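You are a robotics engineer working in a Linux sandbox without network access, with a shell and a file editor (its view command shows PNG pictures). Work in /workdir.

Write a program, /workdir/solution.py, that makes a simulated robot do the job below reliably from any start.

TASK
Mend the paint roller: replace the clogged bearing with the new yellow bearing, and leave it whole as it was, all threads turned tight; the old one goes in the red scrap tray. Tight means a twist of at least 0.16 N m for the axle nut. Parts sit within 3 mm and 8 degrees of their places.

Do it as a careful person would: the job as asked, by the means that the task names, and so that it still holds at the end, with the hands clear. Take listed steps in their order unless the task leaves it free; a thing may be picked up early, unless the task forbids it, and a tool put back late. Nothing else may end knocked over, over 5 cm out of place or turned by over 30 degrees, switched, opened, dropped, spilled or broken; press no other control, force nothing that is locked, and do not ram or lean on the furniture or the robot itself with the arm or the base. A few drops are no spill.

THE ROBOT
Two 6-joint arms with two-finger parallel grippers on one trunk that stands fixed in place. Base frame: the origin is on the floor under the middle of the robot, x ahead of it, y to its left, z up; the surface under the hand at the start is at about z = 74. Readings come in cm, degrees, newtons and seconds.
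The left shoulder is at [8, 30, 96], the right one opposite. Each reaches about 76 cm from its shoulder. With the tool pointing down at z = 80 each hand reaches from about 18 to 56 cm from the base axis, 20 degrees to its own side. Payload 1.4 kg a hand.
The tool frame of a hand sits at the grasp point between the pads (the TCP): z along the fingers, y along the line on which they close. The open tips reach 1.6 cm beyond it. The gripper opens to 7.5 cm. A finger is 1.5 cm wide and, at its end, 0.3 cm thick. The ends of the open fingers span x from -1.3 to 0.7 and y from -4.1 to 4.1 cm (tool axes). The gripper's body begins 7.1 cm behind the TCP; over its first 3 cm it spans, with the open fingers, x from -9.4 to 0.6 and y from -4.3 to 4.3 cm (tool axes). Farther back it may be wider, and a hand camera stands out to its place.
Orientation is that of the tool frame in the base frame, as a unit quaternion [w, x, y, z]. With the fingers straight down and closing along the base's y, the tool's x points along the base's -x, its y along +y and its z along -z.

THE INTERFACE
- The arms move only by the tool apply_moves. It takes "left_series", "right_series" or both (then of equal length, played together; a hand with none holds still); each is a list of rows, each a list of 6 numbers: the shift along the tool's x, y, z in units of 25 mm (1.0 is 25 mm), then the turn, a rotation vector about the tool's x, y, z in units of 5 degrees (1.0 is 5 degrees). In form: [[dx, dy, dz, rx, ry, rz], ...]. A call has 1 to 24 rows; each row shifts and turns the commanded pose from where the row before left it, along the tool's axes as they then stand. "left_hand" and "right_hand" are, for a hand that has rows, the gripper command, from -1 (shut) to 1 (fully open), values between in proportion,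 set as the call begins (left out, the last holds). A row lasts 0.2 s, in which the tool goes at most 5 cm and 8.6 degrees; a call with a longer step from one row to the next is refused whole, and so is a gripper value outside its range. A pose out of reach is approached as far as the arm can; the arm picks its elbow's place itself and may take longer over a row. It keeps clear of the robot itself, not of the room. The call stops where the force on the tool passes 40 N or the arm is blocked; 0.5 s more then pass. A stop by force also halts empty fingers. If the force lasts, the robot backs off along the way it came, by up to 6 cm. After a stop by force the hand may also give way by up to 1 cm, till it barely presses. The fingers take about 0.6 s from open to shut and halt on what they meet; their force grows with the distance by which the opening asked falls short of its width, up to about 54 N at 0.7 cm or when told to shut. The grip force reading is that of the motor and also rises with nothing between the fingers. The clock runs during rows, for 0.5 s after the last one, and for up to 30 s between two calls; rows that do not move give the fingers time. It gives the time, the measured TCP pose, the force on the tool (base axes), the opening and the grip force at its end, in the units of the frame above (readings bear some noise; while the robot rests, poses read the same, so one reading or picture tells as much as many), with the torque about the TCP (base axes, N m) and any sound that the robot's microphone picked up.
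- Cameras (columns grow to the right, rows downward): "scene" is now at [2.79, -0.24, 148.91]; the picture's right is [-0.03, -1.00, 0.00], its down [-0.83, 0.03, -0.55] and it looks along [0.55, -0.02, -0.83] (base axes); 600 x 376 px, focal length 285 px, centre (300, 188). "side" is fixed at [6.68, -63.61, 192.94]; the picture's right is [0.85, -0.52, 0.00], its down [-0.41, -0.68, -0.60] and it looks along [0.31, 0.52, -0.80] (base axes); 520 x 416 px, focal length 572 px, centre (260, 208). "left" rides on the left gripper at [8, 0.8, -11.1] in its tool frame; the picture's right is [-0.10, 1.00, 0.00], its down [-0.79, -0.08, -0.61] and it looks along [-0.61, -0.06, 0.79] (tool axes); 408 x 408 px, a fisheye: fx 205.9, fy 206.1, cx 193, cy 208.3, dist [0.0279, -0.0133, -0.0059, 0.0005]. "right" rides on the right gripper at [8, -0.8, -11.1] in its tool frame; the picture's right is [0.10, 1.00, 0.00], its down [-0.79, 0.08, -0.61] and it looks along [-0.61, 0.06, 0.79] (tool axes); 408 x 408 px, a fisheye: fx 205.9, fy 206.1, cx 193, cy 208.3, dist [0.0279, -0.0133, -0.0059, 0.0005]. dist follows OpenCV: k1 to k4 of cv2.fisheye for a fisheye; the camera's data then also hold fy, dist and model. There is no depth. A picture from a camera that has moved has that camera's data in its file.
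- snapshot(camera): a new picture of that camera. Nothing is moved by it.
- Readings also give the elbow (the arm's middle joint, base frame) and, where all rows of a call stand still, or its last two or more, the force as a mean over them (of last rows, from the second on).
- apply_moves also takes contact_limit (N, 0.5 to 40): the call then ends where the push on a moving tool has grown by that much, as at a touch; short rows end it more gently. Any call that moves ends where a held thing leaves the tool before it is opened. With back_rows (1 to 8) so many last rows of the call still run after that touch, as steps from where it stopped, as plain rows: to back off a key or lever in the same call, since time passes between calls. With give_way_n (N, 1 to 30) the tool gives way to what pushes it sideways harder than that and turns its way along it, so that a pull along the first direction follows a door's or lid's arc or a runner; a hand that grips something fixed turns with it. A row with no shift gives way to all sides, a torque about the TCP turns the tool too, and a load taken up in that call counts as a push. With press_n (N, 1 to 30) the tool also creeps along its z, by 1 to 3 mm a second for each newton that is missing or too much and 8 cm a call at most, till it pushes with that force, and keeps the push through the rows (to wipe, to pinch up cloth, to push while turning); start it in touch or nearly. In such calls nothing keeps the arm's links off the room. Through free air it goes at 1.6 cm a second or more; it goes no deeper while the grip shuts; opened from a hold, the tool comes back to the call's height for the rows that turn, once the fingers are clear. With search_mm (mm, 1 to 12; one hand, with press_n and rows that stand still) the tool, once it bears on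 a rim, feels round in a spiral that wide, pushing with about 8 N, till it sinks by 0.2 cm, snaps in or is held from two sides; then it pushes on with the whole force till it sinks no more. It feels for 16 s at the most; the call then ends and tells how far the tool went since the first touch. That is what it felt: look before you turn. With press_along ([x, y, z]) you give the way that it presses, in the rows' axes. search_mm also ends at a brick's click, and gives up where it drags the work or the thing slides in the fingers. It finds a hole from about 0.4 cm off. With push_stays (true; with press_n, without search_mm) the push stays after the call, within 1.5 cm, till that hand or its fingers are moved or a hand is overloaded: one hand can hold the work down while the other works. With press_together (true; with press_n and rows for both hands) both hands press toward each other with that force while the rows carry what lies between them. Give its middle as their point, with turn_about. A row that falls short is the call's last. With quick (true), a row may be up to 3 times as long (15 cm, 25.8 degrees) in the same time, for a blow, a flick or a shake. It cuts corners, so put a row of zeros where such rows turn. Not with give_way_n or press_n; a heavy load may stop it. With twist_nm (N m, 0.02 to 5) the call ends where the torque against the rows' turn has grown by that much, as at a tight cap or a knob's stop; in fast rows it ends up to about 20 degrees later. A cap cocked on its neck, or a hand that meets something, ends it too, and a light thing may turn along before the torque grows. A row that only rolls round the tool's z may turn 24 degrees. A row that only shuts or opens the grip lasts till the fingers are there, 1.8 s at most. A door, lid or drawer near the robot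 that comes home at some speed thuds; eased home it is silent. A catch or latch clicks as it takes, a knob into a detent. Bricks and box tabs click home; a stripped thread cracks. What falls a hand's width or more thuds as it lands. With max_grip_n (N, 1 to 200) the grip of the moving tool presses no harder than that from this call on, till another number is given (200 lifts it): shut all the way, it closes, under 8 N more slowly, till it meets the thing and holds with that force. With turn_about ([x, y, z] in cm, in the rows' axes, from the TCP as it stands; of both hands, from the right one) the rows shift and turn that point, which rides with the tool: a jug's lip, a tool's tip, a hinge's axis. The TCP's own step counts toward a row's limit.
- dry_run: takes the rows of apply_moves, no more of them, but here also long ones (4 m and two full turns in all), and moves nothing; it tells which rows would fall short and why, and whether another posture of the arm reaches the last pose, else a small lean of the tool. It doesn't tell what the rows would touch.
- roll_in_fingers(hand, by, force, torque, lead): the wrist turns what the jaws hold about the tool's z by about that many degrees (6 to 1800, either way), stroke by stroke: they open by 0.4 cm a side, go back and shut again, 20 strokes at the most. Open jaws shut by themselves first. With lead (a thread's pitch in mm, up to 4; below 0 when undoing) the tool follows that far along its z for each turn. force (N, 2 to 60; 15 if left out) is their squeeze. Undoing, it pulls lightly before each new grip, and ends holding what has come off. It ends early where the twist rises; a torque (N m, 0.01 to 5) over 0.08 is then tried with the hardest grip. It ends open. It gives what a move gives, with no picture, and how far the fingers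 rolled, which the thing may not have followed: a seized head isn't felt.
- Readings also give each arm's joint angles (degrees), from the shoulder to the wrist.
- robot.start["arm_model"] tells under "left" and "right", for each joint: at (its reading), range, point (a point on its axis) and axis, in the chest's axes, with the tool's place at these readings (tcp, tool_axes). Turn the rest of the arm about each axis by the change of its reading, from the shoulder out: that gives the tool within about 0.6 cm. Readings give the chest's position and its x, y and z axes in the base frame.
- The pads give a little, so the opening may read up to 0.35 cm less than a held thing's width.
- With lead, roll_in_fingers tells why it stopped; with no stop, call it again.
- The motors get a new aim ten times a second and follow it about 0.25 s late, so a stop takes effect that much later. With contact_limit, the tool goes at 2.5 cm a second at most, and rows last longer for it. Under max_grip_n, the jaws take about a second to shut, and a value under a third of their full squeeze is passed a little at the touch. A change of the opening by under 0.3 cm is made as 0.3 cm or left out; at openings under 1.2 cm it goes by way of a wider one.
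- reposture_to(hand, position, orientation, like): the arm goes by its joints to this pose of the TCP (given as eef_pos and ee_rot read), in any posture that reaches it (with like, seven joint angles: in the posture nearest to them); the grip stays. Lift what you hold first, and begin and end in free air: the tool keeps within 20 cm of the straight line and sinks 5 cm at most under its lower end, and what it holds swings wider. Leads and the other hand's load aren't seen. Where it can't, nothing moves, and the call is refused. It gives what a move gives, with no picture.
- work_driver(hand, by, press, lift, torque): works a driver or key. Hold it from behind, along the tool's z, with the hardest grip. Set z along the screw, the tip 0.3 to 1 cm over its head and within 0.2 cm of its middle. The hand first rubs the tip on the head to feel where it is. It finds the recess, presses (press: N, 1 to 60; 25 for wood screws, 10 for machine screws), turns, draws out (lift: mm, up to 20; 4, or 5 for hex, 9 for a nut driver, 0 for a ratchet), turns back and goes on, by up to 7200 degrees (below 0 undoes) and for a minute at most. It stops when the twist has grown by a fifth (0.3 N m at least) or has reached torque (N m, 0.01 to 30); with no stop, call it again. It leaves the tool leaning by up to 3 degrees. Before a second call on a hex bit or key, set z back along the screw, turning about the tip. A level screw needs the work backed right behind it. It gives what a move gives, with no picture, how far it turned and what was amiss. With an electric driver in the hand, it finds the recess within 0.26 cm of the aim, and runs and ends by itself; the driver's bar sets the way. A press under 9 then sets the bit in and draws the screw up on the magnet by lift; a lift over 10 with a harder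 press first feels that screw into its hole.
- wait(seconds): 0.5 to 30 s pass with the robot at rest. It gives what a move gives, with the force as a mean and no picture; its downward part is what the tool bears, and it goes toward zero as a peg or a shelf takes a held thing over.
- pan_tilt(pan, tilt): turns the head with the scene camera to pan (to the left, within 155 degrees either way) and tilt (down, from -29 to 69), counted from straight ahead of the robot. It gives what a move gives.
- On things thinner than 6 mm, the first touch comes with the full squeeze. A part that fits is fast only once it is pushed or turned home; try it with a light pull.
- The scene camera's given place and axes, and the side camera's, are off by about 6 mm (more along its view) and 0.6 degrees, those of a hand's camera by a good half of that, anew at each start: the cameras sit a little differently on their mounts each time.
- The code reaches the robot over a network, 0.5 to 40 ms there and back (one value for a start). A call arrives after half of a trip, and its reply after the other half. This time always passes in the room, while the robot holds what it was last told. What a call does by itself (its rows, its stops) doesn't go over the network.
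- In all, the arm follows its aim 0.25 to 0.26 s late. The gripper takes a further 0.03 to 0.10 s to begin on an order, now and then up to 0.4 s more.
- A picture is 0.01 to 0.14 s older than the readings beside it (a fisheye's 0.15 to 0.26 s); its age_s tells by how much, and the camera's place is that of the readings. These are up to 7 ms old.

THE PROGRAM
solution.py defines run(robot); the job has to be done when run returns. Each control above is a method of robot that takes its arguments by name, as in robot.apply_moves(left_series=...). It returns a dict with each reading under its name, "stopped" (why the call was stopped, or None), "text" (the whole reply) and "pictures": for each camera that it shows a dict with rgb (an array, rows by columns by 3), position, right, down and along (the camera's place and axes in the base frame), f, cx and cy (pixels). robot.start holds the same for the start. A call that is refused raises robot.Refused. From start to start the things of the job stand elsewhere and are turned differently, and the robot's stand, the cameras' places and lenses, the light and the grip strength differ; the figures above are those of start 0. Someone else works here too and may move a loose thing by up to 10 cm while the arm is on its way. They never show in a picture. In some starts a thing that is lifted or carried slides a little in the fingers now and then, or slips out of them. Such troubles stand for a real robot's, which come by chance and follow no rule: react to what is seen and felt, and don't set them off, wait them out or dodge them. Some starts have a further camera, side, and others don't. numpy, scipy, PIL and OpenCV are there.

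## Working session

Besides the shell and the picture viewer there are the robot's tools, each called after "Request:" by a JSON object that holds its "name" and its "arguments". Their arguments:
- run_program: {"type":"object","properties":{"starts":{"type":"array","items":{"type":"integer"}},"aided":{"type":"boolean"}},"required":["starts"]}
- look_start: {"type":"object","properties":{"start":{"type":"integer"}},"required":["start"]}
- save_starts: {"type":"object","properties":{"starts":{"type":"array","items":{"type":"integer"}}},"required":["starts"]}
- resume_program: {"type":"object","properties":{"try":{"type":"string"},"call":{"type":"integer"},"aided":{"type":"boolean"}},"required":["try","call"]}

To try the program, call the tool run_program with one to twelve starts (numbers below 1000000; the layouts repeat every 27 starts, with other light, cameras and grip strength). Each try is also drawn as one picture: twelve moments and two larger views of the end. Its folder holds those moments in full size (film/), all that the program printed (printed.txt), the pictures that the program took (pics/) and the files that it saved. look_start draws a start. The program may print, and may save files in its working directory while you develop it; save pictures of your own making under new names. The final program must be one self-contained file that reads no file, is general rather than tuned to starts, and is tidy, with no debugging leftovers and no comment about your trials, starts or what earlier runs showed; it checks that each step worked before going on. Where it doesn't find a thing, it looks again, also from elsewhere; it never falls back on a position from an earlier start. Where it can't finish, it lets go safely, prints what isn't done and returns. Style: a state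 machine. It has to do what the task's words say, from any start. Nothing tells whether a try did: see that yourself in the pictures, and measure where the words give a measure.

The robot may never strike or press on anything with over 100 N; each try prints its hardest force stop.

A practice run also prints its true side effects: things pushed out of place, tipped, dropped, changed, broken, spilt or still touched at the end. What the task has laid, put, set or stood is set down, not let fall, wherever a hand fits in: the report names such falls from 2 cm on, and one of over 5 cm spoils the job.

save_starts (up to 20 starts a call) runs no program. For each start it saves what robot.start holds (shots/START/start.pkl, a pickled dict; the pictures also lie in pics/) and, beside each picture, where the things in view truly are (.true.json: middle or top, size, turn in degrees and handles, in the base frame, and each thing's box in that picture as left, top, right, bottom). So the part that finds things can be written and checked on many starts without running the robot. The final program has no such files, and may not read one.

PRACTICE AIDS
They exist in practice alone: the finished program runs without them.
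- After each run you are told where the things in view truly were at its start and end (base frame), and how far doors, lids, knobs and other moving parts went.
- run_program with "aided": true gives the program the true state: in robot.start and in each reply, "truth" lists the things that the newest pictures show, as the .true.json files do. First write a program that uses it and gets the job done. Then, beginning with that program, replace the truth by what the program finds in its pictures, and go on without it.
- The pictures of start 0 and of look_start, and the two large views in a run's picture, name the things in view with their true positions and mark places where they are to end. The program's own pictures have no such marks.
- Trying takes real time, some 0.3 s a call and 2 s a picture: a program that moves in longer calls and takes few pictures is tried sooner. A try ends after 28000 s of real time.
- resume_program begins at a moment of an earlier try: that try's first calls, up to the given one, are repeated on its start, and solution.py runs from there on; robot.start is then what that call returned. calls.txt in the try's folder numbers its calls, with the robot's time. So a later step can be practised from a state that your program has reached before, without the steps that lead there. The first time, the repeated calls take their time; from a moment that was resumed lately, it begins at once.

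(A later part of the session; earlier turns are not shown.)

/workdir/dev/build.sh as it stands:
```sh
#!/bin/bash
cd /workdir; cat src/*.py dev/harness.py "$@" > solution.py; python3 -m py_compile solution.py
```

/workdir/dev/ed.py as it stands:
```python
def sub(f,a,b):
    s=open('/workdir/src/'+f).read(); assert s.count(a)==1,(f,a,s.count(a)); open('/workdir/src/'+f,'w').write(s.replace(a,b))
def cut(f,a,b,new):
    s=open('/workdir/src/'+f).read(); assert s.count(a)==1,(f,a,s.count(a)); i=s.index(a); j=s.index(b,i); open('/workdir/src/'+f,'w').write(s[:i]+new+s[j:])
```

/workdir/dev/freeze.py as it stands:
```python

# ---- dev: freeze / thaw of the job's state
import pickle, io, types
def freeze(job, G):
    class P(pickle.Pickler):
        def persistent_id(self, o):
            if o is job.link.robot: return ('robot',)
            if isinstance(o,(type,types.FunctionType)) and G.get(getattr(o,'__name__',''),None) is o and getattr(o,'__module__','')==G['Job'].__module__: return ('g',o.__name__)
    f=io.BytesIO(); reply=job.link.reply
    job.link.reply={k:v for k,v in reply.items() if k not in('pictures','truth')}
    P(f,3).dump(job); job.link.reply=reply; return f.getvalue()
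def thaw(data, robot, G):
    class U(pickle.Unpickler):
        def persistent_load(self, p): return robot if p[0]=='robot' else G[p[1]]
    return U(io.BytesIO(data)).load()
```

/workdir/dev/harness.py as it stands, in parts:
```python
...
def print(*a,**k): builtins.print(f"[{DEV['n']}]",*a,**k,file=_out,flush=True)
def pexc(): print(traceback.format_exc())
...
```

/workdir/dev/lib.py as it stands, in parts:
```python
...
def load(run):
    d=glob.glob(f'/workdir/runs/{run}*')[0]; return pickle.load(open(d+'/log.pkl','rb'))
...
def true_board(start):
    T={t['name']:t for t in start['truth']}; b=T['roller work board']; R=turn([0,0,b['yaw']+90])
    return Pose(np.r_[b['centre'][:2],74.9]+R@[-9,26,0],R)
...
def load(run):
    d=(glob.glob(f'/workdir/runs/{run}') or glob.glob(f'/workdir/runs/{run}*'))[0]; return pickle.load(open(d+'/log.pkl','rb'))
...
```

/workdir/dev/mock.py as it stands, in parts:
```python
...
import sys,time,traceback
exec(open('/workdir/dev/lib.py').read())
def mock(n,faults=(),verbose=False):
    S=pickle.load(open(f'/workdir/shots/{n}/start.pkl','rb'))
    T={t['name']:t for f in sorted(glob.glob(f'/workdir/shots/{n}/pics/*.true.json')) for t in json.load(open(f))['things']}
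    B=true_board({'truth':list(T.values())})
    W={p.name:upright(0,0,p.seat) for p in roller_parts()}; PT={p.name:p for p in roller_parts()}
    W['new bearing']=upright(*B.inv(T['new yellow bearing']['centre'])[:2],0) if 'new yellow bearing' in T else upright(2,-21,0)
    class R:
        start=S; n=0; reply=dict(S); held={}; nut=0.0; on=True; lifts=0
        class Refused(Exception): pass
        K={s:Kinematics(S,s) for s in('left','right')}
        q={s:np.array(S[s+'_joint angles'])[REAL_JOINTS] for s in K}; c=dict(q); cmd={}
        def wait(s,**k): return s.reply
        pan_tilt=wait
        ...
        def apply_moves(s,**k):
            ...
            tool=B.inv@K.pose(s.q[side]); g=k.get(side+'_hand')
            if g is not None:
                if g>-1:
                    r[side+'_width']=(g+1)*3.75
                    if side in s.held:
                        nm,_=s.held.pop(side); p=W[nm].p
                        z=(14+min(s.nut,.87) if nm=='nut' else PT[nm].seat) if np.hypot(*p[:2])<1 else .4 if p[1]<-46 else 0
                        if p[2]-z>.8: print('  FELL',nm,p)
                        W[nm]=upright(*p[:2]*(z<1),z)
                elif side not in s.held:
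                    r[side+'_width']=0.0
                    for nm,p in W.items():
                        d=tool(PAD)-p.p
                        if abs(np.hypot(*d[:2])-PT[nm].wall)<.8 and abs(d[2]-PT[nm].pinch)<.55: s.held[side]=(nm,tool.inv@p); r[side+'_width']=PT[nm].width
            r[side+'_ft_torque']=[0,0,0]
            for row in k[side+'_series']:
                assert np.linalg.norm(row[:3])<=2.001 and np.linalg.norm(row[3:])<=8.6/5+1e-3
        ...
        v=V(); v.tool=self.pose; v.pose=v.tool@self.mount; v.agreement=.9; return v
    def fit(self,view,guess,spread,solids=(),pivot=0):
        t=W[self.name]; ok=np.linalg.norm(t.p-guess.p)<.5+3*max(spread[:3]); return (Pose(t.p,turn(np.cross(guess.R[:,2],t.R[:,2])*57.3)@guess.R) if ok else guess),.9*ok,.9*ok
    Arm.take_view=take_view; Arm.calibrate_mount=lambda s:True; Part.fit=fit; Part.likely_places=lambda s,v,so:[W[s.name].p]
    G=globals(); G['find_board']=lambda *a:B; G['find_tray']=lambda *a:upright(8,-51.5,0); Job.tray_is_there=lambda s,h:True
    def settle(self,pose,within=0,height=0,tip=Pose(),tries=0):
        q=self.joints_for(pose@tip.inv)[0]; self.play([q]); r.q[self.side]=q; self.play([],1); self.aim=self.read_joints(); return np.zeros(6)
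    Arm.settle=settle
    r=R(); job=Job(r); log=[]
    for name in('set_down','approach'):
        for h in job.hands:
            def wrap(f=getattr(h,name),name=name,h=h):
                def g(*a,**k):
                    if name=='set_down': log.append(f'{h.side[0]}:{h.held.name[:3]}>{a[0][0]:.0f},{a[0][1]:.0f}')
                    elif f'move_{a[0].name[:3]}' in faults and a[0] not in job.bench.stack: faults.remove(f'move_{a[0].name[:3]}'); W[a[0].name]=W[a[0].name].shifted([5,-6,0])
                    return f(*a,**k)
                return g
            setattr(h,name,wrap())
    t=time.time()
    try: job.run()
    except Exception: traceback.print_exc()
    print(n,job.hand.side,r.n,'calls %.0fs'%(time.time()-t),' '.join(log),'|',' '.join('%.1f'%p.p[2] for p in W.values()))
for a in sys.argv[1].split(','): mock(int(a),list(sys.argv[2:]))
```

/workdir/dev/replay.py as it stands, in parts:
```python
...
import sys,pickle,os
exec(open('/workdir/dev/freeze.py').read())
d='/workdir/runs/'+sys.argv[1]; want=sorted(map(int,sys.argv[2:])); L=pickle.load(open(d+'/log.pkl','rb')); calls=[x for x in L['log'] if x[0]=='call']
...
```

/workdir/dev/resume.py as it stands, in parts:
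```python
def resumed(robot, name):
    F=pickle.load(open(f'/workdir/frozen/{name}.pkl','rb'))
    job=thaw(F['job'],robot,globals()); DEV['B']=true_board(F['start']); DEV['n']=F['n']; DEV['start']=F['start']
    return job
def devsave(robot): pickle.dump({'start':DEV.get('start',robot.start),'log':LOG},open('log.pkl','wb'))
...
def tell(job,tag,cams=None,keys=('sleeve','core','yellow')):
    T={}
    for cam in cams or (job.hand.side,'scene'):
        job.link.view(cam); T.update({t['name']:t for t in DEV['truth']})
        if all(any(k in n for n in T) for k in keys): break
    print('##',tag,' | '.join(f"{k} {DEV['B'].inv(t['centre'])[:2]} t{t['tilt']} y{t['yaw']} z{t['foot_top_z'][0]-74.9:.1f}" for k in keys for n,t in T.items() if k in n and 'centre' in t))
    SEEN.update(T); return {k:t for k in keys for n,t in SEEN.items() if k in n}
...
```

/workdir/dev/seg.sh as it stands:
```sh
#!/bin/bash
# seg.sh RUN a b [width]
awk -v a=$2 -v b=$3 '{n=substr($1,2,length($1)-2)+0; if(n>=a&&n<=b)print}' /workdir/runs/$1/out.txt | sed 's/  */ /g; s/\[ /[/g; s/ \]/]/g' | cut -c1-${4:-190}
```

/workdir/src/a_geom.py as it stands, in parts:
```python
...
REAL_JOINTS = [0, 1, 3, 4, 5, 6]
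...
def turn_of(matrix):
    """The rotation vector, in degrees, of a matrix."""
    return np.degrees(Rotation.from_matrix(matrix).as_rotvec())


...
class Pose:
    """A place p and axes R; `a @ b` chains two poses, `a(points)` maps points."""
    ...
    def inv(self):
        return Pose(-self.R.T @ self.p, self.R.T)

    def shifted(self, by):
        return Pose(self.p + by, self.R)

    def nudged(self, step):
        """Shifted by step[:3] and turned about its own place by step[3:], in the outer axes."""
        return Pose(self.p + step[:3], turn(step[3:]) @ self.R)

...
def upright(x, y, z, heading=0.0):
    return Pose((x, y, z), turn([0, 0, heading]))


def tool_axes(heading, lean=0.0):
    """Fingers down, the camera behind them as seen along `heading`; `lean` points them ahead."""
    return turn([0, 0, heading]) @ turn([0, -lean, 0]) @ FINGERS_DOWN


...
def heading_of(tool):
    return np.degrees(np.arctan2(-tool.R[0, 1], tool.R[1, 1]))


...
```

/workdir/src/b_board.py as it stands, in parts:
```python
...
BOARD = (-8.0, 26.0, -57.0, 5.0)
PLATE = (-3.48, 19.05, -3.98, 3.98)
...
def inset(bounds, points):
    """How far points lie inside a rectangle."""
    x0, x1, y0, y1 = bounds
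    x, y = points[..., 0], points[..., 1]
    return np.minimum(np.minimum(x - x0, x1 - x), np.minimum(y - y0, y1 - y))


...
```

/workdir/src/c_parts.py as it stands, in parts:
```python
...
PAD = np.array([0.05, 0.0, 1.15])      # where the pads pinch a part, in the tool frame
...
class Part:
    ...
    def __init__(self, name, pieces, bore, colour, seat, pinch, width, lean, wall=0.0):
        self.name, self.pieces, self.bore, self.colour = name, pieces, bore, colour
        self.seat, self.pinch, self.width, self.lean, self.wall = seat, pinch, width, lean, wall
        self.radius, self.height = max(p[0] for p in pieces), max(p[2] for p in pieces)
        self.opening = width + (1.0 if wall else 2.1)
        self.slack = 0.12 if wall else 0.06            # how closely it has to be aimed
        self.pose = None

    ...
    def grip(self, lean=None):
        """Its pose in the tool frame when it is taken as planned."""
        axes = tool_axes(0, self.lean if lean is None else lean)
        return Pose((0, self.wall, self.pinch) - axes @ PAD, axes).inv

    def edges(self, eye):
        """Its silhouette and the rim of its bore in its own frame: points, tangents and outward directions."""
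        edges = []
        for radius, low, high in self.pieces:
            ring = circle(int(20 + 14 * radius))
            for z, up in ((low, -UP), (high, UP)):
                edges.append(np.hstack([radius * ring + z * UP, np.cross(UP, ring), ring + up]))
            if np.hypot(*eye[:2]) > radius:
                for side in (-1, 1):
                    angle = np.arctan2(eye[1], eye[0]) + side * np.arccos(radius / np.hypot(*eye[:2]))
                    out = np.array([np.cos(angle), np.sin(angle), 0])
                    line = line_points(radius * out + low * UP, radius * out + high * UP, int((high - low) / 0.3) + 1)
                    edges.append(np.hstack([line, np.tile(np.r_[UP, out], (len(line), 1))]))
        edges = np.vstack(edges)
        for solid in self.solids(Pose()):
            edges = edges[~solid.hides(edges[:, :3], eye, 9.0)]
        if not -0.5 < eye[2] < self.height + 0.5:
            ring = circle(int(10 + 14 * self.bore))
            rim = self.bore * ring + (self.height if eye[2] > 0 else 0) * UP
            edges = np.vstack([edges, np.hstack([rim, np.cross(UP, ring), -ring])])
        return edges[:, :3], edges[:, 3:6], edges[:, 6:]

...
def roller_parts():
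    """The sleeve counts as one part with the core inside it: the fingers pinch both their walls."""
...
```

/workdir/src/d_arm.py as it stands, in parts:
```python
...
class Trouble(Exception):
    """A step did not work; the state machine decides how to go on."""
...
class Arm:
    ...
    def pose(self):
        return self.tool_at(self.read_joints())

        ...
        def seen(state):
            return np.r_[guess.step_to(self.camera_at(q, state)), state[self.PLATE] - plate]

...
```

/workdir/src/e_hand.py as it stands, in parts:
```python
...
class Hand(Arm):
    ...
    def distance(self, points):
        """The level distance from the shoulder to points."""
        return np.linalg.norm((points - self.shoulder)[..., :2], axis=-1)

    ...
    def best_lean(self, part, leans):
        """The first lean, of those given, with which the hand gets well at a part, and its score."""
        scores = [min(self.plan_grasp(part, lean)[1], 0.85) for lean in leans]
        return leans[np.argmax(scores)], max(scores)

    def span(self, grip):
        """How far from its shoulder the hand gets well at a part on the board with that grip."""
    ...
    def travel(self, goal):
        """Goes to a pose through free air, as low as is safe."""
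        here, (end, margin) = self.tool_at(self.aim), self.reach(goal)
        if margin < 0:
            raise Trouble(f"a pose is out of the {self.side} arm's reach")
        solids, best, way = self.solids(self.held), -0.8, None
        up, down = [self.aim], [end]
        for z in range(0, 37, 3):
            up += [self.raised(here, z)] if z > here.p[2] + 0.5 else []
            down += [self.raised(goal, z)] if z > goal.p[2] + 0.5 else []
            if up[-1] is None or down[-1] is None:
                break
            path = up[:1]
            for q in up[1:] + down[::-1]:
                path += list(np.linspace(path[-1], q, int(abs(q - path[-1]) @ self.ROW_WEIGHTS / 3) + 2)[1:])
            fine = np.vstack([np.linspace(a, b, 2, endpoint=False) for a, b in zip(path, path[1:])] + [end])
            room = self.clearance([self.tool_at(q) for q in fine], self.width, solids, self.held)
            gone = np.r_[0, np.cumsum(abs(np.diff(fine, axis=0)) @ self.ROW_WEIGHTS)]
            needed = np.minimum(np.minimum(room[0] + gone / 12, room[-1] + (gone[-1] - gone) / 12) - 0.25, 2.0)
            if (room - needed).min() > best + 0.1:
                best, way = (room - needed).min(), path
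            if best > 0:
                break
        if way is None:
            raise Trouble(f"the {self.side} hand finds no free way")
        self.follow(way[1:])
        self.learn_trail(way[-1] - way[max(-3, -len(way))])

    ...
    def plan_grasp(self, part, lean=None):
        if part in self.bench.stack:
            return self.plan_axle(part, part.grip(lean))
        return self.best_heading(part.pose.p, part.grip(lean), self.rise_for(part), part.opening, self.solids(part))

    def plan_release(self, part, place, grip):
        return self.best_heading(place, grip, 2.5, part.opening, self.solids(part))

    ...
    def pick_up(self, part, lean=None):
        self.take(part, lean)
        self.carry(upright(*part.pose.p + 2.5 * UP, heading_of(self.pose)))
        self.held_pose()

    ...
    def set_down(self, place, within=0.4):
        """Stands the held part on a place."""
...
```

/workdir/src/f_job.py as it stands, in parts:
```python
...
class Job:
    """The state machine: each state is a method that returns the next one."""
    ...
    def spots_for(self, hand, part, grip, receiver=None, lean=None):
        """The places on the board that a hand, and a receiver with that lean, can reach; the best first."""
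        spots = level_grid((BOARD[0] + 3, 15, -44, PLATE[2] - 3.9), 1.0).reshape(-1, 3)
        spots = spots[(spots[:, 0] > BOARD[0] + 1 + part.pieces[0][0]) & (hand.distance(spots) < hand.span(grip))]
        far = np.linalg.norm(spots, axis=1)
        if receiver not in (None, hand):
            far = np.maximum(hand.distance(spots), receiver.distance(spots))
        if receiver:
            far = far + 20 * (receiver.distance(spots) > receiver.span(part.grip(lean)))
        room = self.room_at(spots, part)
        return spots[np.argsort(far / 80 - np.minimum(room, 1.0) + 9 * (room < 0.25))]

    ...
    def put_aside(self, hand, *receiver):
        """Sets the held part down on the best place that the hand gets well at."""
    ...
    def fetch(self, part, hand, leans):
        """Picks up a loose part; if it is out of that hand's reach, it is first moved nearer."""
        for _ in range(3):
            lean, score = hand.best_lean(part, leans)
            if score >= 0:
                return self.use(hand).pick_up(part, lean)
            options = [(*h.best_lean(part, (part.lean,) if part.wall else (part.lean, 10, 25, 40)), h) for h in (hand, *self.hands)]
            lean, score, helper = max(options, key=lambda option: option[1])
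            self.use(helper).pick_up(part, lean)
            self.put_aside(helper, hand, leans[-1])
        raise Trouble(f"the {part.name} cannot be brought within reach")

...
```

```bash
cd /workdir && python3 - <<'E'
exec(open('/workdir/dev/ed.py').read())
sub('e_hand.py','''            if (room - needed).min() > best + 0.1:
                best, way = (room - needed).min(), path
''','''            spare = np.maximum(room - needed, np.minimum(room - 1.4, -0.1)).min()
            if spare > best + 0.1:
                best, way = spare, path
''')
s=open('dev/mock.py').read()
s=s.replace("def mock(n,faults=(),verbose=False):","def mock(n,faults=(),seed=None):\n    rnd=np.random.default_rng(seed)")
s=s.replace("    W={p.name:upright(0,0,p.seat)","    if seed is not None: B=B.nudged(np.r_[rnd.normal(0,.5,2),rnd.normal(0,.2),0,0,rnd.normal(0,.7)])\n    W={p.name:upright(0,0,p.seat)")
s=s.replace("W[nm]=upright(*p[:2]*(z<1),z)","W[nm]=upright(*p[:2]*(z<1)+(rnd.normal(0,.2,2) if seed is not None and z==0 else 0),z)")
s=s.replace("W[a[0].name]=W[a[0].name].shifted([5,-6,0])","shove(a[0].name)")
s=s.replace("    r=R(); job=Job(r); log=[]\n","""    r=R(); job=Job(r); log=[]
    def shove(nm):
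        for _ in range(200):
            a=rnd.uniform(0,7); p=W[nm].p+rnd.uniform(3,10)*np.array([np.cos(a),np.sin(a),0]); rad=PT[nm].radius
            if inset(BOARD,p)>rad+.3 and inset(PLATE,p)<-rad-1 and inset((3,13,-56.5,-46.5),p)<-rad-1 and all(np.linalg.norm((p-q.p)[:2])>rad+PT[k].radius+1 for k,q in W.items() if k!=nm):
                log.append(f'MOVED {nm[:3]} {p[0]:.1f},{p[1]:.1f}'); W[nm]=upright(*p); return
    G['print']=lambda *a,**k: log.append('{'+' '.join(map(str,a))[:70].replace('Trouble: ','').replace('the ','')+'}') if not str(a[0]).startswith('Done') else log.append('DONE')
""")
s=s.replace("    print(n,job.hand.side,","    del G['print']; print('OK ' if 'DONE' in log else 'BAD',n,seed,faults0,job.hand.side,").replace("    t=time.time()\n","    t=time.time(); faults0=list(faults)\n")
s=s.replace("for a in sys.argv[1].split(','): mock(int(a),list(sys.argv[2:]))","""if sys.argv[1]=='stress':
    starts=sorted(int(d.split('/')[-1]) for d in glob.glob('/workdir/shots/*'))
    for seed in (range(int(sys.argv[2]),int(sys.argv[3])) if ',' not in sys.argv[2] else [int(x) for x in sys.argv[2].split(',') if x]):
        g=np.random.default_rng(seed+10**6); n=g.choice(starts); f=[]
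        if g.random()<.85: f.append('move_'+g.choice(['new','sle','end','nut','clo']))
        if g.random()<.15: f.append('drop%d'%g.integers(1,12))
        mock(int(n),f,seed); sys.stdout.flush()
else:
    for a in sys.argv[1].split(','): mock(int(a),list(sys.argv[2:]))""")
open('dev/mock.py','w').write(s)
E
export OMP_NUM_THREADS=1 OPENBLAS_NUM_THREADS=1; (timeout 560 python3 dev/mock.py stress 0 1000 > /tmp/st1.txt 2>&1 &  timeout 560 python3 dev/mock.py stress 1000 2000 > /tmp/st2.txt 2>&1; wait); cat /tmp/st[12].txt | cut -c1-3 | sort | uniq -c; cat /tmp/st[12].txt | grep -o "{[^}]*}" | sort | uniq -c | sort -rn; grep -h "^BAD" /tmp/st[12].txt | cut -c1-330
```

```text
      5 BAD
     59 OK 
     60 {left hand cannot get at sleeve.}
     13 {end bearing is not where it was.}
     12 {sleeve is not where it was.}
     11 {nut is not where it was.}
      9 {new bearing is not where it was.}
      7 {clogged bearing is not where it was.}
      6 {left arm was stopped: held thing left.}
      5 {Not done: sleeve is not on axle; end bearing is not on the}
      3 {right arm was stopped: held thing left.}
BAD 41 13 ['move_sle'] left 268 calls 24s l:nut>2,-17 l:end>-5,-17 l:sle>8,-8 l:clo>-4,-26 MOVED sle 12.9,-11.0 {sleeve is not where it was.} {left hand cannot get at sleeve.} {left hand cannot get at sleeve.} {left hand cannot get at sleeve.} {left hand cannot get at sleeve.} {left hand cannot get at sleeve.} {left hand cannot 
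BAD 46 20 ['move_sle'] left 268 calls 25s l:nut>2,-11 l:end>-5,-12 l:sle>11,-9 l:clo>-4,-29 MOVED sle 13.3,-10.5 {sleeve is not where it was.} {left hand cannot get at sleeve.} {left hand cannot get at sleeve.} {left hand cannot get at sleeve.} {left hand cannot get at sleeve.} {left hand cannot get at sleeve.} {left hand cannot
BAD 1 1002 ['move_sle'] left 270 calls 25s l:nut>-5,-15 l:end>2,-17 l:sle>9,-8 l:clo>-4,-23 MOVED sle 18.0,-8.0 {sleeve is not where it was.} {left hand cannot get at sleeve.} {left hand cannot get at sleeve.} {left hand cannot get at sleeve.} {left hand cannot get at sleeve.} {left hand cannot get at sleeve.} {left hand cannot 
BAD 50 1004 ['move_sle'] left 265 calls 24s l:nut>2,-12 l:end>-5,-13 l:sle>10,-8 l:clo>-4,-23 MOVED sle 15.7,-14.3 {sleeve is not where it was.} {left hand cannot get at sleeve.} {left hand cannot get at sleeve.} {left hand cannot get at sleeve.} {left hand cannot get at sleeve.} {left hand cannot get at sleeve.} {left hand cann
BAD 27 1013 ['move_sle'] left 271 calls 24s l:nut>5,-14 l:end>-3,-13 l:sle>12,-9 l:clo>-4,-27 MOVED sle 19.3,-14.5 {sleeve is not where it was.} {left hand cannot get at sleeve.} {left hand cannot get at sleeve.} {left hand cannot get at sleeve.} {left hand cannot get at sleeve.} {left hand cannot get at sleeve.} {left hand cann
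```

```bash
cd /workdir && cat > /tmp/t.py <<'E'
exec(open('/workdir/dev/lib.py').read()); exec(open('/workdir/dev/freeze.py').read())
F=pickle.load(open(f'/workdir/frozen/032_start30_499.pkl','rb'))
class R: start=F['start']
job=thaw(F['job'],R(),globals()); h=job.hand; b=job.bench
for p in b.parts: print(p.name,[(l,round(h.span(p.grip(l)),1)) for l in (p.lean,10,25,35,40,45)])
E
python3 /tmp/t.py; grep -h "^OK" /tmp/st[12].txt | cut -d' ' -f3- | sed 's/ calls.*s l:nut/ nut/; s/|.*//' | grep -o "^[0-9]* \|[lr]:sle>[-0-9,]*" | tr '\n' ' ' | cut -c1-1200
```

```text
clogged bearing [(-12, 53.4), (10, 51.2), (25, 57.9), (35, 62.4), (40, 63.7), (45, 63.7)]
new bearing [(-12, 53.4), (10, 51.2), (25, 57.9), (35, 62.4), (40, 63.7), (45, 63.7)]
sleeve [(20, 53.6), (10, 49.7), (25, 56.0), (35, 60.5), (40, 62.9), (45, 63.7)]
end bearing [(10, 51.2), (10, 51.2), (25, 58.2), (35, 62.4), (40, 63.7), (45, 63.7)]
nut [(10, 51.2), (10, 51.2), (25, 58.2), (35, 62.4), (40, 63.7), (45, 63.7)]
40  r:sle>15,-9 27  l:sle>11,-9 44  l:sle>10,-10 5  l:sle>10,-10 20  l:sle>9,-11 41  l:sle>10,-8 51  l:sle>10,-9 121  r:sle>15,-9 67  r:sle>15,-9 40  r:sle>15,-9 50  l:sle>10,-8 30  l:sle>-3,-9 33  l:sle>11,-9 29  l:sle>8,-8 50  l:sle>10,-8 29  l:sle>8,-9 17  l:sle>11,-9 22  l:sle>13,-9 94  r:sle>15,-9 34  l:sle>-4,-8 42  l:sle>12,-9 39  r:sle>15,-23 4  l:sle>9,-9 28  l:sle>10,-8 6  l:sle>11,-9 53  l:sle>-4,-11 1  l:sle>10,-8 39  r:sle>15,-23 33  l:sle>11,-9 12  r:sle>15,-23 16  l:sle>8,-8 16  l:sle>8,-8 31  l:sle>10,-9 52  l:sle>8,-8 50  l:sle>9,-8 8  l:sle>15,-9 13  r:sle>15,-9 51  l:sle>10,-10 44  l:sle>11,-9 0  l:sle>12,-9 52  l:sle>8,-8 34  l:sle>-4,-8 38  l:sle>8,-23 33  l:sle>12,-9 6  l:sle>10,-10 11  l:sle>7,-24 5  l:sle>10,-10 15  l:sle>12,-9 33  l:sle>10,-10 53  l:sle>-4,-11 42  l:sle>11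,-9 13  r:sle>15,-9 50  l:sle>10,-8 27  l:sle>11,-9 3  l:sle>-3,-9 15  l:sle>12,-9 16  l:sle>8,-8 27  l:sle>12,-9 120  r:sle>15,-23 
```

```bash
cd /workdir && cat > /tmp/t.py <<'E'
exec(open('/workdir/dev/lib.py').read())
for r,nm in (('032_start27','new yellow'),('032_start36','axle nut'),('027_start18','new yellow'),('023_start15','sleeve'),('023_start7','sleeve')):
    L=load(r); B=true_board(L['start']); n=0; last=None; tcp=[]
    for x in L['log']:
        if x[0]!='call': continue
        n+=1; rep=x[3]
        if 'left_eef_pos' in rep: tcp.append(B.inv(rep['left_eef_pos']))
        for t in rep.get('truth',[]) if x[1]=='snapshot' else []:
            if nm in t['name'] and 'centre' in t:
                p=B.inv(t['centre'])
                if last is not None and np.linalg.norm(p-last[1])>2 and abs(p[2]-last[1][2])<.3 and p[2]<6:
                    print(r,nm,last[0],last[1],'->',n,p,'tcp',tcp[last[2]],'->',tcp[-1],'clock',rep.get('clock'))
                last=(n,p,len(tcp)-1)
E
python3 /tmp/t.py
```

```text
032_start27 new yellow 297 [  2.8 -21.4   0.8] -> 301 [  8.4 -18.4   0.8] tcp [ -4.37 -26.52   4.91] -> [  2.42 -21.8    5.26] clock None
032_start36 axle nut 514 [  9.9 -13.    0.7] -> 520 [  6.2 -21.7   0.7] tcp [-0.17  0.   18.71] -> [  9.68 -13.46   5.31] clock None
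027_start18 new yellow 330 [ -4.9 -19.5   0.8] -> 334 [ -2.6 -21.6   0.8] tcp [ -3.65 -29.88   5.82] -> [ -4.25 -20.98   5.43] clock None
023_start15 sleeve 537 [ -4.2 -30.9   4.9] -> 542 [ -1.2 -37.9   4.9] tcp [ 0.05 -0.02 18.36] -> [ -4.36 -30.51  13.25] clock None
023_start7 sleeve 523 [ -4.1 -32.1   4.9] -> 528 [  0.7 -28.9   5.1] tcp [-0.19 -0.22 18.32] -> [ -4.41 -32.42  13.76] clock None
```

```bash
cd /workdir && python3 - <<'E'
exec(open('/workdir/dev/ed.py').read())
cut('c_parts.py','''        axes = tool_axes(0, self.lean if''','    def edges','''        lean = self.lean if lean is None else lean
        ahead = 0.012 * (lean - self.lean) if self.wall else 0.0       # keeps a slanting finger's middle in the bore
        return Pose((ahead, self.wall, self.pinch) - tool_axes(0, lean) @ PAD, tool_axes(0, lean)).inv

''')
sub('f_job.py','''(part.lean,) if part.wall else (part.lean, 10, 25, 40)), h) for h in (hand, *self.hands)]''','''(part.lean, 10 + 20 * bool(part.wall), 25, 40)), h) for h in (hand, *self.hands)]''')
sub('f_job.py','''            options = [(*h.best_lean(part, (part.lean, 10 + 20 * bool(part.wall), 25, 40)), h) for h in (hand, *self.hands)]
''','''            farther = (30, 40) if part.wall else (10, 25, 40)
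            options = [(*h.best_lean(part, (part.lean, *farther)), h) for h in (hand, *self.hands)]
''')
E
export OMP_NUM_THREADS=1 OPENBLAS_NUM_THREADS=1; python3 dev/mock.py stress 13,20,1002 > /tmp/a.txt & python3 dev/mock.py stress 1004,1013 > /tmp/b.txt; wait; cat /tmp/[ab].txt | cut -c1-300
python3 dev/replay.py 032_start30 447
cat > dev/x3.py <<'E'

def fresh(job):
    for p,n in zip(job.bench.parts,roller_parts()): p.__dict__.update({k:v for k,v in n.__dict__.items() if k!='pose'})
def run(robot):
    try:
        job=resumed(robot,'032_start30_447'); fresh(job); h=job.hand; b=job.bench; S=b.sleeve; K=('sleeve','core')
        for lean,to in ((40,(13,-18)),(30,(10,-20)),(40,None)):
            print('plan',h.plan_grasp(S,lean)); h.pick_up(S,lean); tell(job,'lifted',keys=K)
            if to: h.set_down(np.r_[to,0.])
            else: job.put_aside(h,h,20)
            tell(job,'set',keys=K)
    except Exception: pexc()
    finally: devsave(robot)
E
dev/build.sh dev/freeze.py dev/resume.py dev/x3.py; grep -m3 "TRUE" runs/032_start30/out.txt; grep "let_go sleeve" runs/032_start30/out.txt
```

```text
OK  41 13 ['move_sle'] left 492 calls 19s l:nut>2,-17 l:end>-5,-17 l:sle>8,-8 l:clo>-4,-26 MOVED sle 12.9,-11.0 {sleeve is not where it was.} l:sle>7,-11 r:clo>8,-52 DONE | 0.4 3.0 3.5 12.9 14.0
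OK  46 20 ['move_sle'] left 491 calls 18s l:nut>2,-11 l:end>-5,-12 l:sle>11,-9 l:clo>-4,-29 MOVED sle 13.3,-10.5 {sleeve is not where it was.} l:sle>10,-10 r:clo>8,-52 DONE | 0.4 3.0 3.5 12.9 14.0
OK  1 1002 ['move_sle'] left 495 calls 18s l:nut>-5,-15 l:end>2,-17 l:sle>9,-8 l:clo>-4,-23 MOVED sle 18.0,-8.0 {sleeve is not where it was.} l:sle>8,-11 r:clo>8,-52 DONE | 0.4 3.0 3.5 12.9 14.0
OK  50 1004 ['move_sle'] left 488 calls 18s l:nut>2,-12 l:end>-5,-13 l:sle>10,-8 l:clo>-4,-23 MOVED sle 15.7,-14.3 {sleeve is not where it was.} l:sle>9,-9 r:clo>8,-52 DONE | 0.4 3.0 3.5 12.9 14.0
OK  27 1013 ['move_sle'] left 495 calls 18s l:nut>5,-14 l:end>-3,-13 l:sle>12,-9 l:clo>-4,-27 MOVED sle 19.3,-14.5 {sleeve is not where it was.} l:sle>12,-9 r:clo>8,-52 DONE | 0.4 3.0 3.5 12.9 14.0
frozen 447 before put_on
[500]    TRUE clogged bearing [  2.9 -16.1   0.8] tilt 0 foot 0.0 | believed [  2.87 -15.97   0.  ]
[500]    TRUE new bearing [ 0.  -0.2  3.8] tilt 0 foot 3.0 | believed [-0.11 -0.2   3.  ]
[500]    TRUE sleeve [-0.1 -0.2  8.4] tilt 0 foot 3.5 | believed [-0.12 -0.22  3.5 ]
[295]  let_go sleeve [-0.09 -0.21  3.5 ]
[335]   let_go sleeve [-2.1  -8.85  0.  ]
[494]  let_go sleeve [-0.12 -0.27  3.5 ]
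```

```bash
cd /workdir && sed -i 's/((40,(13,-18)),(30,(10,-20)),(40,None))/((40,(12,-9)),(30,(12.5,-9)),(40,None))/' dev/x3.py && dev/build.sh dev/freeze.py dev/resume.py dev/x3.py && cat > /tmp/t.py <<'E'
exec(open('/workdir/dev/lib.py').read()); exec(open('/workdir/dev/freeze.py').read())
F=pickle.load(open(f'/workdir/frozen/032_start30_447.pkl','rb'))
class R: start=F['start']
job=thaw(F['job'],R(),globals()); h=job.hand; b=job.bench; S=b.sleeve
for l in (20,30,40): print(l,h.plan_grasp(S,l),[h.plan_release(S,np.array(p),S.grip(l)) for p in ((12,-9,0.),(12.5,-9,0.))])
E
python3 /tmp/t.py
```

```text
20 (np.float64(-8.931720987625262), 0.98) [(None, -9.0), (None, -9.0)]
30 (np.float64(-18.931720987625262), 0.99) [(np.float64(-2.2164628115545995), 0.98), (np.float64(-2.027724979181855), np.float64(0.8819014617721691))]
40 (np.float64(-18.931720987625262), 0.99) [(np.float64(-2.2164628115545995), 0.98), (np.float64(-2.027724979181855), 0.98)]
```

Request:
{"name": "resume_program", "arguments": {"try": "032_start30", "call": 447, "aided": true}}

```text
start 30: the program ran to its end; ended at 875 s after 120 calls; force stops 0; side effects: none; picture: runs/034_start30/film.png
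truly, at the start (base frame, cm): new yellow bearing middle [44.4, -0.1, 75.7], turned 132.0 degrees; short roller sleeve middle [48.0, 18.0, 83.3], turned -90.0 degrees; black end bearing middle [48.0, 18.0, 88.3], turned -90.0 degrees; axle nut middle [48.0, 18.0, 89.7], turned -90.0 degrees; clogged bearing middle [48.0, 18.0, 78.7], turned -90.0 degrees; roller scrap top [56.0, -33.5, 75.3], turned -90.0 degrees; red scrap tray middle [56.0, -33.5, 76.0], turned -90.0 degrees; clamped roller frame middle [55.7, 18.0, 82.6], turned -90.0 degrees; roller work board middle [57.0, -8.0, 74.4], turned -90.0 degrees; wax pot middle [79.7, 27.0, 77.1], turned -90.0 degrees; green touch-up pot middle [79.7, 19.0, 77.5], turned -90.0 degrees
truly, at the end (base frame, cm): new yellow bearing middle [47.9, 17.8, 78.7], turned -21.0 degrees; orange roller core middle [62.9, 9.1, 79.9], turned -73.0 degrees; short roller sleeve middle [62.8, 8.9, 79.8], turned -73.0 degrees; black end bearing middle [53.2, 6.9, 75.4], turned -93.0 degrees; axle nut middle [42.8, -5.8, 75.6], turned 172.0 degrees; clogged bearing middle [50.9, 1.9, 75.7], turned 35.0 degrees; roller scrap top [56.0, -33.5, 75.3], turned -90.0 degrees; clamped roller frame middle [55.7, 17.9, 82.6], turned -89.0 degrees; green touch-up pot middle [79.7, 19.0, 77.5], turned -90.0 degrees; roller work board middle [57.0, -8.0, 74.4], turned -90.0 degrees; wax pot middle [79.7, 27.0, 77.1], turned -90.0 degrees; orange touch-up pot middle [89.7, 19.0, 77.5], turned -90.0 degrees; touch-up goods board middle [89.7, 23.0, 74.4], turned -90.0 degrees; blue touch-up pot middle [89.7, 27.0, 77.5], turned -90.0 degrees; roller leaflet middle [92.6, -8.6, 87.3], turned -91.0 degrees; red scrap tray middle [56.0, -33.5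, 76.0], turned -90.0 degrees
```

```bash
cd /workdir; dev/seg.sh 033_start30 0 2000 170 | grep -v "travel\|align\|settle\|after carry" | head -60
```

```text
awk: fatal: cannot open file `/workdir/runs/033_start30/out.txt' for reading: No such file or directory
```

```bash
cd /workdir; ls runs | tail -4; dev/seg.sh 034_start30 0 2000 170 | grep -v "travel\|align\|settle\|after carry" | head -60
```

```text
032_start36
032_start37
032_start38
034_start30
[447] plan (np.float64(-18.931720987625262), 0.99)
[447] approach sleeve 40 0.0
[453] fit sleeve [-2.16 -8.72 -0.12] tilt 0.2 moved [0.03 0.04 -0.12] agree 0.85 col 0.94 | err [0.02 0.08 -0.07] tilt 0 foot 0.0
[457] fit sleeve [-2.09 -8.74 -0.13] tilt 0.4 moved [0.07 -0.01 -0.13] agree 0.87 col 0.94 | err [0.08 0.07 -0.08] tilt 0 foot 0.0
[463] = approach True
[465] after shut tcp [-1.76 -6.53 10.41] lag [0.1 -0.1 -0.1 -0.4 0.1 0.] F [-1.5, 0.6, -0.3] T [-0.02, -0.03, 0.02] w 1.4 16.6
[467] fit sleeve [-1.93 -9.31 0.03] tilt 3.9 moved [0.16 -0.57 0.03] agree 0.88 col 0.96 | err [0.2 0.02 -0.13] tilt 4 foot 0.0
[470] fit sleeve [-2.68 -8.43 1.65] tilt 1.6 moved [0.02 -0.1 -0.01] agree 0.90 col 0.95 | err [0.16 0.07 -0.21] tilt 3 foot 1.7
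[471] ## lifted sleeve [-2.7 -8.5] t3 y-96.0 z1.7 | core [-2.7 -8.3] t3 y-97.0 z1.7
[471] set_down [12. -9. 0.]
[475] fit sleeve [11.58 -9.55 2.32] tilt 1.2 moved [0.04 -0.19 0.03] agree 0.77 col 0.97 | err [0.23 0.04 -0.13] tilt 2 foot 2.4
[475] fit sleeve [11.56 -9.55 2.35] tilt 1.2 moved [0.02 -0.18 0.06] agree 0.78 col 0.97 | err [0.21 0.05 -0.1] tilt 2 foot 2.4
[486] fit sleeve [11.83 -8.87 -0.01] tilt 0.4 moved [0.02 -0.11 0.03] agree 0.86 col 0.95 | err [0.25 0.06 -0.16] tilt 1 foot 0.1
[486] let_go sleeve [11.83 -8.87 0.]
[490] fit sleeve [11.63 -8.83 -0.1] tilt 0.6 moved [-0.2 0.04 -0.1] agree 0.88 col 0.97 | err [0.08 0.09 -0.05] tilt 0 foot 0.0
[491] ## set sleeve [11.5 -8.9] t0 y-79.0 z0.0 | core [11.5 -8.7] t0 y-81.0 z0.0
[491] plan (np.float64(-2.19844079436384), 0.98)
[491] approach sleeve 30 0.0
[495] fit sleeve [11.59 -8.8 -0.08] tilt 0.4 moved [-0.04 0.03 -0.08] agree 0.90 col 0.97 | err [0.06 0.12 -0.03] tilt 0 foot 0.0
[499] fit sleeve [11.62 -8.79 -0.09] tilt 0.5 moved [0.03 0. -0.09] agree 0.94 col 0.98 | err [0.08 0.12 -0.04] tilt 0 foot 0.0
[503] = approach True
[505] after shut tcp [11.25 -6.78 10.59] lag [-0.1 -0. -0.6 0.1 0. 0.] F [1.6, -1.0, -1.2] T [-0.01, 0.0, -0.02] w 1.33 16.2
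[507] fit sleeve [11.89 -9.02 -0.02] tilt 2.0 moved [0.27 -0.23 -0.02] agree 0.87 col 0.94 | err [0.1 0.13 -0.07] tilt 1 foot 0.0
[510] fit sleeve [11.25 -8.66 2.28] tilt 0.8 moved [0.01 -0.06 -0.02] agree 0.88 col 0.97 | err [0.1 0.08 -0.17] tilt 2 foot 2.3
[511] ## lifted sleeve [11.2 -8.7] t2 y-76.0 z2.3 | core [11.2 -8.6] t2 y-77.0 z2.4
[511] set_down [12.5 -9. 0.]
[514] fit sleeve [12.05 -8.93 2.21] tilt 0.7 moved [0.01 -0.05 0.] agree 0.89 col 0.98 | err [0.1 0.09 -0.14] tilt 2 foot 2.3
[520] fit sleeve [12.36 -9.16 -0.09] tilt 0.9 moved [0.04 -0.16 0.02] agree 0.85 col 0.95 | err [0.19 0.11 -0.14] tilt 1 foot 0.0
[520] fit sleeve [12.35 -9.16 -0.08] tilt 0.9 moved [0.04 -0.16 0.02] agree 0.85 col 0.95 | err [0.19 0.11 -0.13] tilt 1 foot 0.0
[520] let_go sleeve [12.36 -9.16 0.]
[524] fit sleeve [12.2 -9.12 -0.09] tilt 0.3 moved [-0.16 0.04 -0.09] agree 0.94 col 0.99 | err [0.07 0.08 -0.04] tilt 0 foot 0.0
[525] ## set sleeve [12.1 -9.2] t0 y-75.0 z0.0 | core [12.1 -9.1] t0 y-76.0 z0.0
[525] plan (np.float64(-2.2541512611965153), 0.98)
[525] approach sleeve 40 0.0
[530] fit sleeve [12.24 -9.15 -0.13] tilt 0.5 moved [0.04 -0.03 -0.13] agree 0.84 col 0.97 | err [0.09 0.06 -0.08] tilt 0 foot 0.0
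[534] fit sleeve [12.26 -9.14 -0.13] tilt 0.5 moved [0.02 0.01 -0.13] agree 0.89 col 0.97 | err [0.11 0.07 -0.08] tilt 0 foot 0.0
[546] = approach True
[548] after shut tcp [11.74 -6.99 10.59] lag [0. 0. -0.3 -0.1 -0. 0.2] F [0.4, 0.0, -0.6] T [-0.06, -0.01, 0.0] w 1.33 16.6
[550] fit sleeve [12.34 -9.34 -0.05] tilt 1.8 moved [0.08 -0.2 -0.05] agree 0.88 col 0.94 | err [0.18 0. -0.1] tilt 2 foot 0.0
[553] fit sleeve [11.87 -8.95 2.22] tilt 1.0 moved [0. -0.06 -0.01] agree 0.85 col 0.97 | err [0.16 0.06 -0.13] tilt 2 foot 2.3
[554] ## lifted sleeve [11.8 -9.] t2 y-75.0 z2.3 | core [11.9 -8.8] t2 y-75.0 z2.3
[554] set_down [15. -9. 0.]
[557] fit sleeve [14.46 -9.4 2.38] tilt 0.8 moved [-0. -0.07 0.02] agree 0.80 col 0.97 | err [0.23 0.02 -0.17] tilt 2 foot 2.4
[562] fit sleeve [15.08 -9.07 -0.05] tilt 0.6 moved [0.04 -0.1 0.] agree 0.85 col 0.93 | err [0.19 -0.02 -0.1] tilt 1 foot 0.0
[562] let_go sleeve [15.08 -9.07 0.]
[566] fit sleeve [14.98 -9.05 -0.08] tilt 0.6 moved [-0.11 0.02 -0.08] agree 0.85 col 0.96 | err [0.13 0.06 -0.03] tilt 0 foot 0.0
[567] ## set sleeve [14.8 -9.1] t0 y-73.0 z0.0 | core [14.9 -8.9] t0 y-73.0 z0.0
```

```bash
cd /workdir && python3 - <<'E'
exec(open('/workdir/dev/ed.py').read())
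sub('f_job.py','''            far = far + 20 * (receiver.distance(spots) > receiver.span(part.grip(lean)))
''','''            far = far + (80 if receiver is hand else 20) * (receiver.distance(spots) > receiver.span(part.grip(lean)))
''')
E
export OMP_NUM_THREADS=1 OPENBLAS_NUM_THREADS=1; (timeout 570 python3 dev/mock.py stress 100 1000 > /tmp/st1.txt 2>&1 &  timeout 570 python3 dev/mock.py stress 1100 2000 > /tmp/st2.txt 2>&1; wait); cat /tmp/st[12].txt | cut -c1-3 | sort | uniq -c; cat /tmp/st[12].txt | grep -o "{[^}]*}" | sort | uniq -c | sort -rn; grep -h "^BAD" /tmp/st[12].txt | cut -c1-330
```

```text
      2 BAD
     69 OK 
     14 {new bearing cannot be brought within reach.}
     13 {sleeve is not where it was.}
     13 {nut is not where it was.}
     13 {new bearing is not where it was.}
     13 {a pose is out of right arm's reach.}
     10 {end bearing is not where it was.}
     10 {clogged bearing is not where it was.}
      5 {left arm was stopped: held thing left.}
      2 {right arm was stopped: held thing left.}
      1 {Not done: new bearing is not on axle; sleeve is not on the}
      1 {Not done: new bearing is not on axle; nut is not tightened}
BAD 67 102 ['move_nut'] right 148 calls 5s {a pose is out of right arm's reach.} {a pose is out of right arm's reach.} {a pose is out of right arm's reach.} {a pose is out of right arm's reach.} {a pose is out of right arm's reach.} {a pose is out of right arm's reach.} {a pose is out of right arm's reach.} {a pose is out of rig
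BAD 21 110 ['move_end'] left 956 calls 124s l:nut>2,-9 l:end>0,-18 l:sle>-4,-11 l:clo>-4,-25 r:new>4,-25 r:new>4,-25 r:new>4,-25 {new bearing cannot be brought within reach.} r:new>4,-25 r:new>4,-25 r:new>4,-25 {new bearing cannot be brought within reach.} r:new>4,-25 r:new>4,-25 r:new>4,-25 {new bearing cannot be brought within
```

```bash
cd /workdir && cat > /tmp/t.py <<'E'
import sys; sys.argv=['x','stress','0','0']
exec(open('/workdir/dev/mock.py').read())
_rec=Job.recover; seen=[]
def rec(self):
    seen.append(self); raise KeyboardInterrupt
Job.recover=rec
_init=Trouble.__init__
def init(s,*a): traceback.print_stack(limit=5); Exception.__init__(s,*a)
Trouble.__init__=init
for seed,n in ((102,67),(110,21)):
    try: mock(n,[],seed)
    except KeyboardInterrupt: pass
    import builtins; print=builtins.print
    j=seen[-1]; h=j.hand; b=j.bench
    print(h.side,h.shoulder,[(p.name,p.pose.p) for p in b.parts],h.pose.p,heading_of(h.pose),h.aim, h.kinematics.limits.T)
    for g in j.hands:
        for l in (-12,10,25,40): print(g.side,l,g.distance(b.new.pose.p),g.span(b.new.grip(l)),g.plan_grasp(b.new,l))
E
python3 /tmp/t.py 2>&1 | grep -v "^  File\|traceback" | sed 's/np.float64//g' | cut -c1-420
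```

```text
right [-11.33 -46.09  16.82] [('clogged bearing', array([0., 0., 3.])), ('new bearing', array([ -4.61, -20.4 ,   0.  ])), ('sleeve', array([0. , 0. , 3.5])), ('end bearing', array([ 0. ,  0. , 12.9])), ('nut', array([ 0.  ,  0.  , 14.91]))] [ 0.21 -0.05 17.73] 151.07169396695022 [ 31.93  51.69  40.73  84.71  80.42 -73.26] [[-148.  -88.    2.  -88.    2. -118.]
 [ 173.  118.  175.   88.  178.  118.]]
left -12 52.266817389238454 53.640625 ((91.97313906354127), 0.89)
left 10 52.266817389238454 51.78125 ((-18.02686093645873), (0.3089557359297665))
left 25 52.266817389238454 58.6875 ((-18.02686093645873), 1.0)
left 40 52.266817389238454 63.734375 ((-18.02686093645873), (0.9506229121727781))
right -12 26.552216479985244 53.640625 ((65.3431310472071), 0.99)
right 10 26.552216479985244 51.78125 ((95.3431310472071), 0.98)
right 25 26.552216479985244 58.6875 ((105.3431310472071), 0.97)
right 40 26.552216479985244 63.734375 ((115.3431310472071), (0.9125979956858669))
left [-42.12  11.92  16.75] [('clogged bearing', array([ -4.09, -25.06,   0.  ])), ('new bearing', array([  3.78, -25.12,   0.  ])), ('sleeve', array([ -3.59, -11.29,   0.  ])), ('end bearing', array([  0.14, -17.78,   0.  ])), ('nut', array([ 1.78, -9.02,  0.  ]))] [-15.93  30.24  22.47] 34.09513242825139 [-34.61  19.52  82.4   77.35  90.58  -0.47] [[-148.  -88.    2.  -88.    2. -118.]
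 [ 173.  118.  175.   88.  178.  118.]]
left -12 58.97573310947338 53.640625 (None, -9.0)
left 10 58.97573310947338 51.78125 (None, -9.0)
left 25 58.97573310947338 58.6875 ((-28.90086092366326), (0.2680766718975447))
left 40 58.97573310947338 63.734375 ((-28.90086092366326), (0.7450587923426173))
right -12 51.300771890941945 53.640625 ((-73.40707285425025), 0.9)
right 10 51.300771890941945 51.78125 ((26.59292714574976), (0.7059721580262892))
right 25 51.300771890941945 58.6875 ((26.59292714574976), (0.9534804252841318))
right 40 51.300771890941945 63.734375 ((96.59292714574975), (0.8840793083206835))
```

```bash
cd /workdir && cat > /tmp/t.py <<'E'
exec(open('/workdir/dev/lib.py').read())
for r in ['022_start12','023_start13','027_start39','032_start38','032_start30','027_start21','027_start23','027_start26','032_start28']:
    L=load(r); out=[]
    for side in ('left','right'):
        Q=np.array([x[3][side+'_joint angles'] for x in L['log'] if x[0]=='call' and side+'_joint angles' in x[3]])[:,REAL_JOINTS]
        if np.ptp(Q[:,5])>100: out.append(f'{side} min {Q.min(0).round()} max {Q.max(0).round(1)} n>84: {(Q[:,3]>84).sum()}')
    txt=' '.join(l for x in L['log'] if x[0]=='call' for l in x[3].get('text','').split('\n') if 'reach' in l.lower() or 'short' in l.lower())
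    print(r,*out,txt[:200])
E
python3 /tmp/t.py; grep -h "state \[" runs/02[67]*/out.txt runs/032*/out.txt | sed 's/.*state \[//; s/\].*//' | python3 -c "
import sys,numpy as np
a=np.loadtxt(sys.stdin); print(len(a),a.mean(0).round(2),a.std(0).round(2),abs(a).max(0))"
python3 - <<'E'
exec(open('/workdir/dev/lib.py').read())
for n in (12,39,66,93,120,13,40,67,94,121,2,29,3,30,21,48):
    S=pickle.load(open(f'/workdir/shots/{n}/start.pkl','rb'))
    T={t['name']:t for f in sorted(glob.glob(f'/workdir/shots/{n}/pics/*.true.json')) for t in json.load(open(f))['things']}
    B=true_board({'truth':list(T.values())}); print(n,B.p,turn_of(B.R)[2].round(1),S['chest position'],end=' | ')
E
```

```text
022_start12 right min [-36.  -4.  72.  15.  78. -73.] max [ 33.6  31.9 129.6  77.3 109.2  73.4] n>84: 0 
023_start13 right min [-35. -18.  46.  -1.  82. -76.] max [ 36.6  47.3 159.2  81.6 131.9  71.7] n>84: 0 
027_start39 right min [-36. -31.  59.  16.  66. -86.] max [ 39.5  42.5 149.5  84.4 100.6  82. ] n>84: 1 
032_start38 left min [ -62.   10.   35.   25.   77. -105.] max [ 47.6  67.7 106.8  85.  101.2  94.3] n>84: 1 
032_start30 left min [ -35.   14.   28.   36.   75. -101.] max [ 45.9  71.6  93.8  82.6  97.5 100.8] n>84: 0 
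027_start21 left min [ -35.   11.   31.   36.   81. -103.] max [ 54.2  70.2  96.8  85.5 105.9 100.2] n>84: 1 
027_start23 left min [ -35.   10.   25.   38.   82. -102.] max [ 48.6  65.9  98.1  84.4 106.3  73.1] n>84: 1 
027_start26 left min [ -36.   14.   30.   38.   78. -104.] max [ 49.3  74.5  95.   84.6 102.7 100.6] n>84: 1 
032_start28 left min [ -36.   11.   31.   36.   79. -103.] max [ 48.5  67.4  98.3  80.4 102.5  70.6] n>84: 0 
59 [-0.19 -0.19  0.23  0.16 -0.14  0.16] [0.45 0.48 0.28 1.52 1.5  2.22] [1.37 1.29 0.83 3.98 3.17 4.87]
12 [ 43.12 -10.65  74.9 ] -45.0 [-0.0, 0.0, 96.0] | 39 [ 43.12 -10.65  74.9 ] -45.0 [0.01, 0.02, 96.0] | 66 [ 43.12 -10.65  74.9 ] -45.0 [-0.0, 0.0, 96.0] | 93 [ 43.12 -10.65  74.9 ] -45.0 [-0.01, -0.01, 95.99] | 120 [ 43.12 -10.65  74.9 ] -45.0 [0.01, -0.02, 96.01] | 13 [46.62 -7.05 74.9 ] -45.0 [0.01, -0.01, 96.01] | 40 [46.62 -7.05 74.9 ] -45.0 [0.0, 0.0, 96.0] | 67 [46.62 -7.05 74.9 ] -45.0 [0.01, -0.01, 96.0] | 94 [46.62 -7.05 74.9 ] -45.0 [0.01, 0.0, 96.0] | 121 [46.62 -7.05 74.9 ] -45.0 [-0.01, -0.01, 96.02] | 2 [48.  18.  74.9] 0.0 [0.0, 0.01, 95.99] | 29 [48.  18.  74.9] 0.0 [-0.0, 0.0, 95.99] | 3 [48.  18.  74.9] 0.0 [-0.0, 0.01, 96.0] | 30 [48.  18.  74.9] 0.0 [0.01, -0.0, 95.99] | 21 [48.  18.  74.9] 0.0 [0.01, -0.0, 95.99] | 48 [48.  18.  74.9] 0.0 [0.0, -0.0, 95.98] | 
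```

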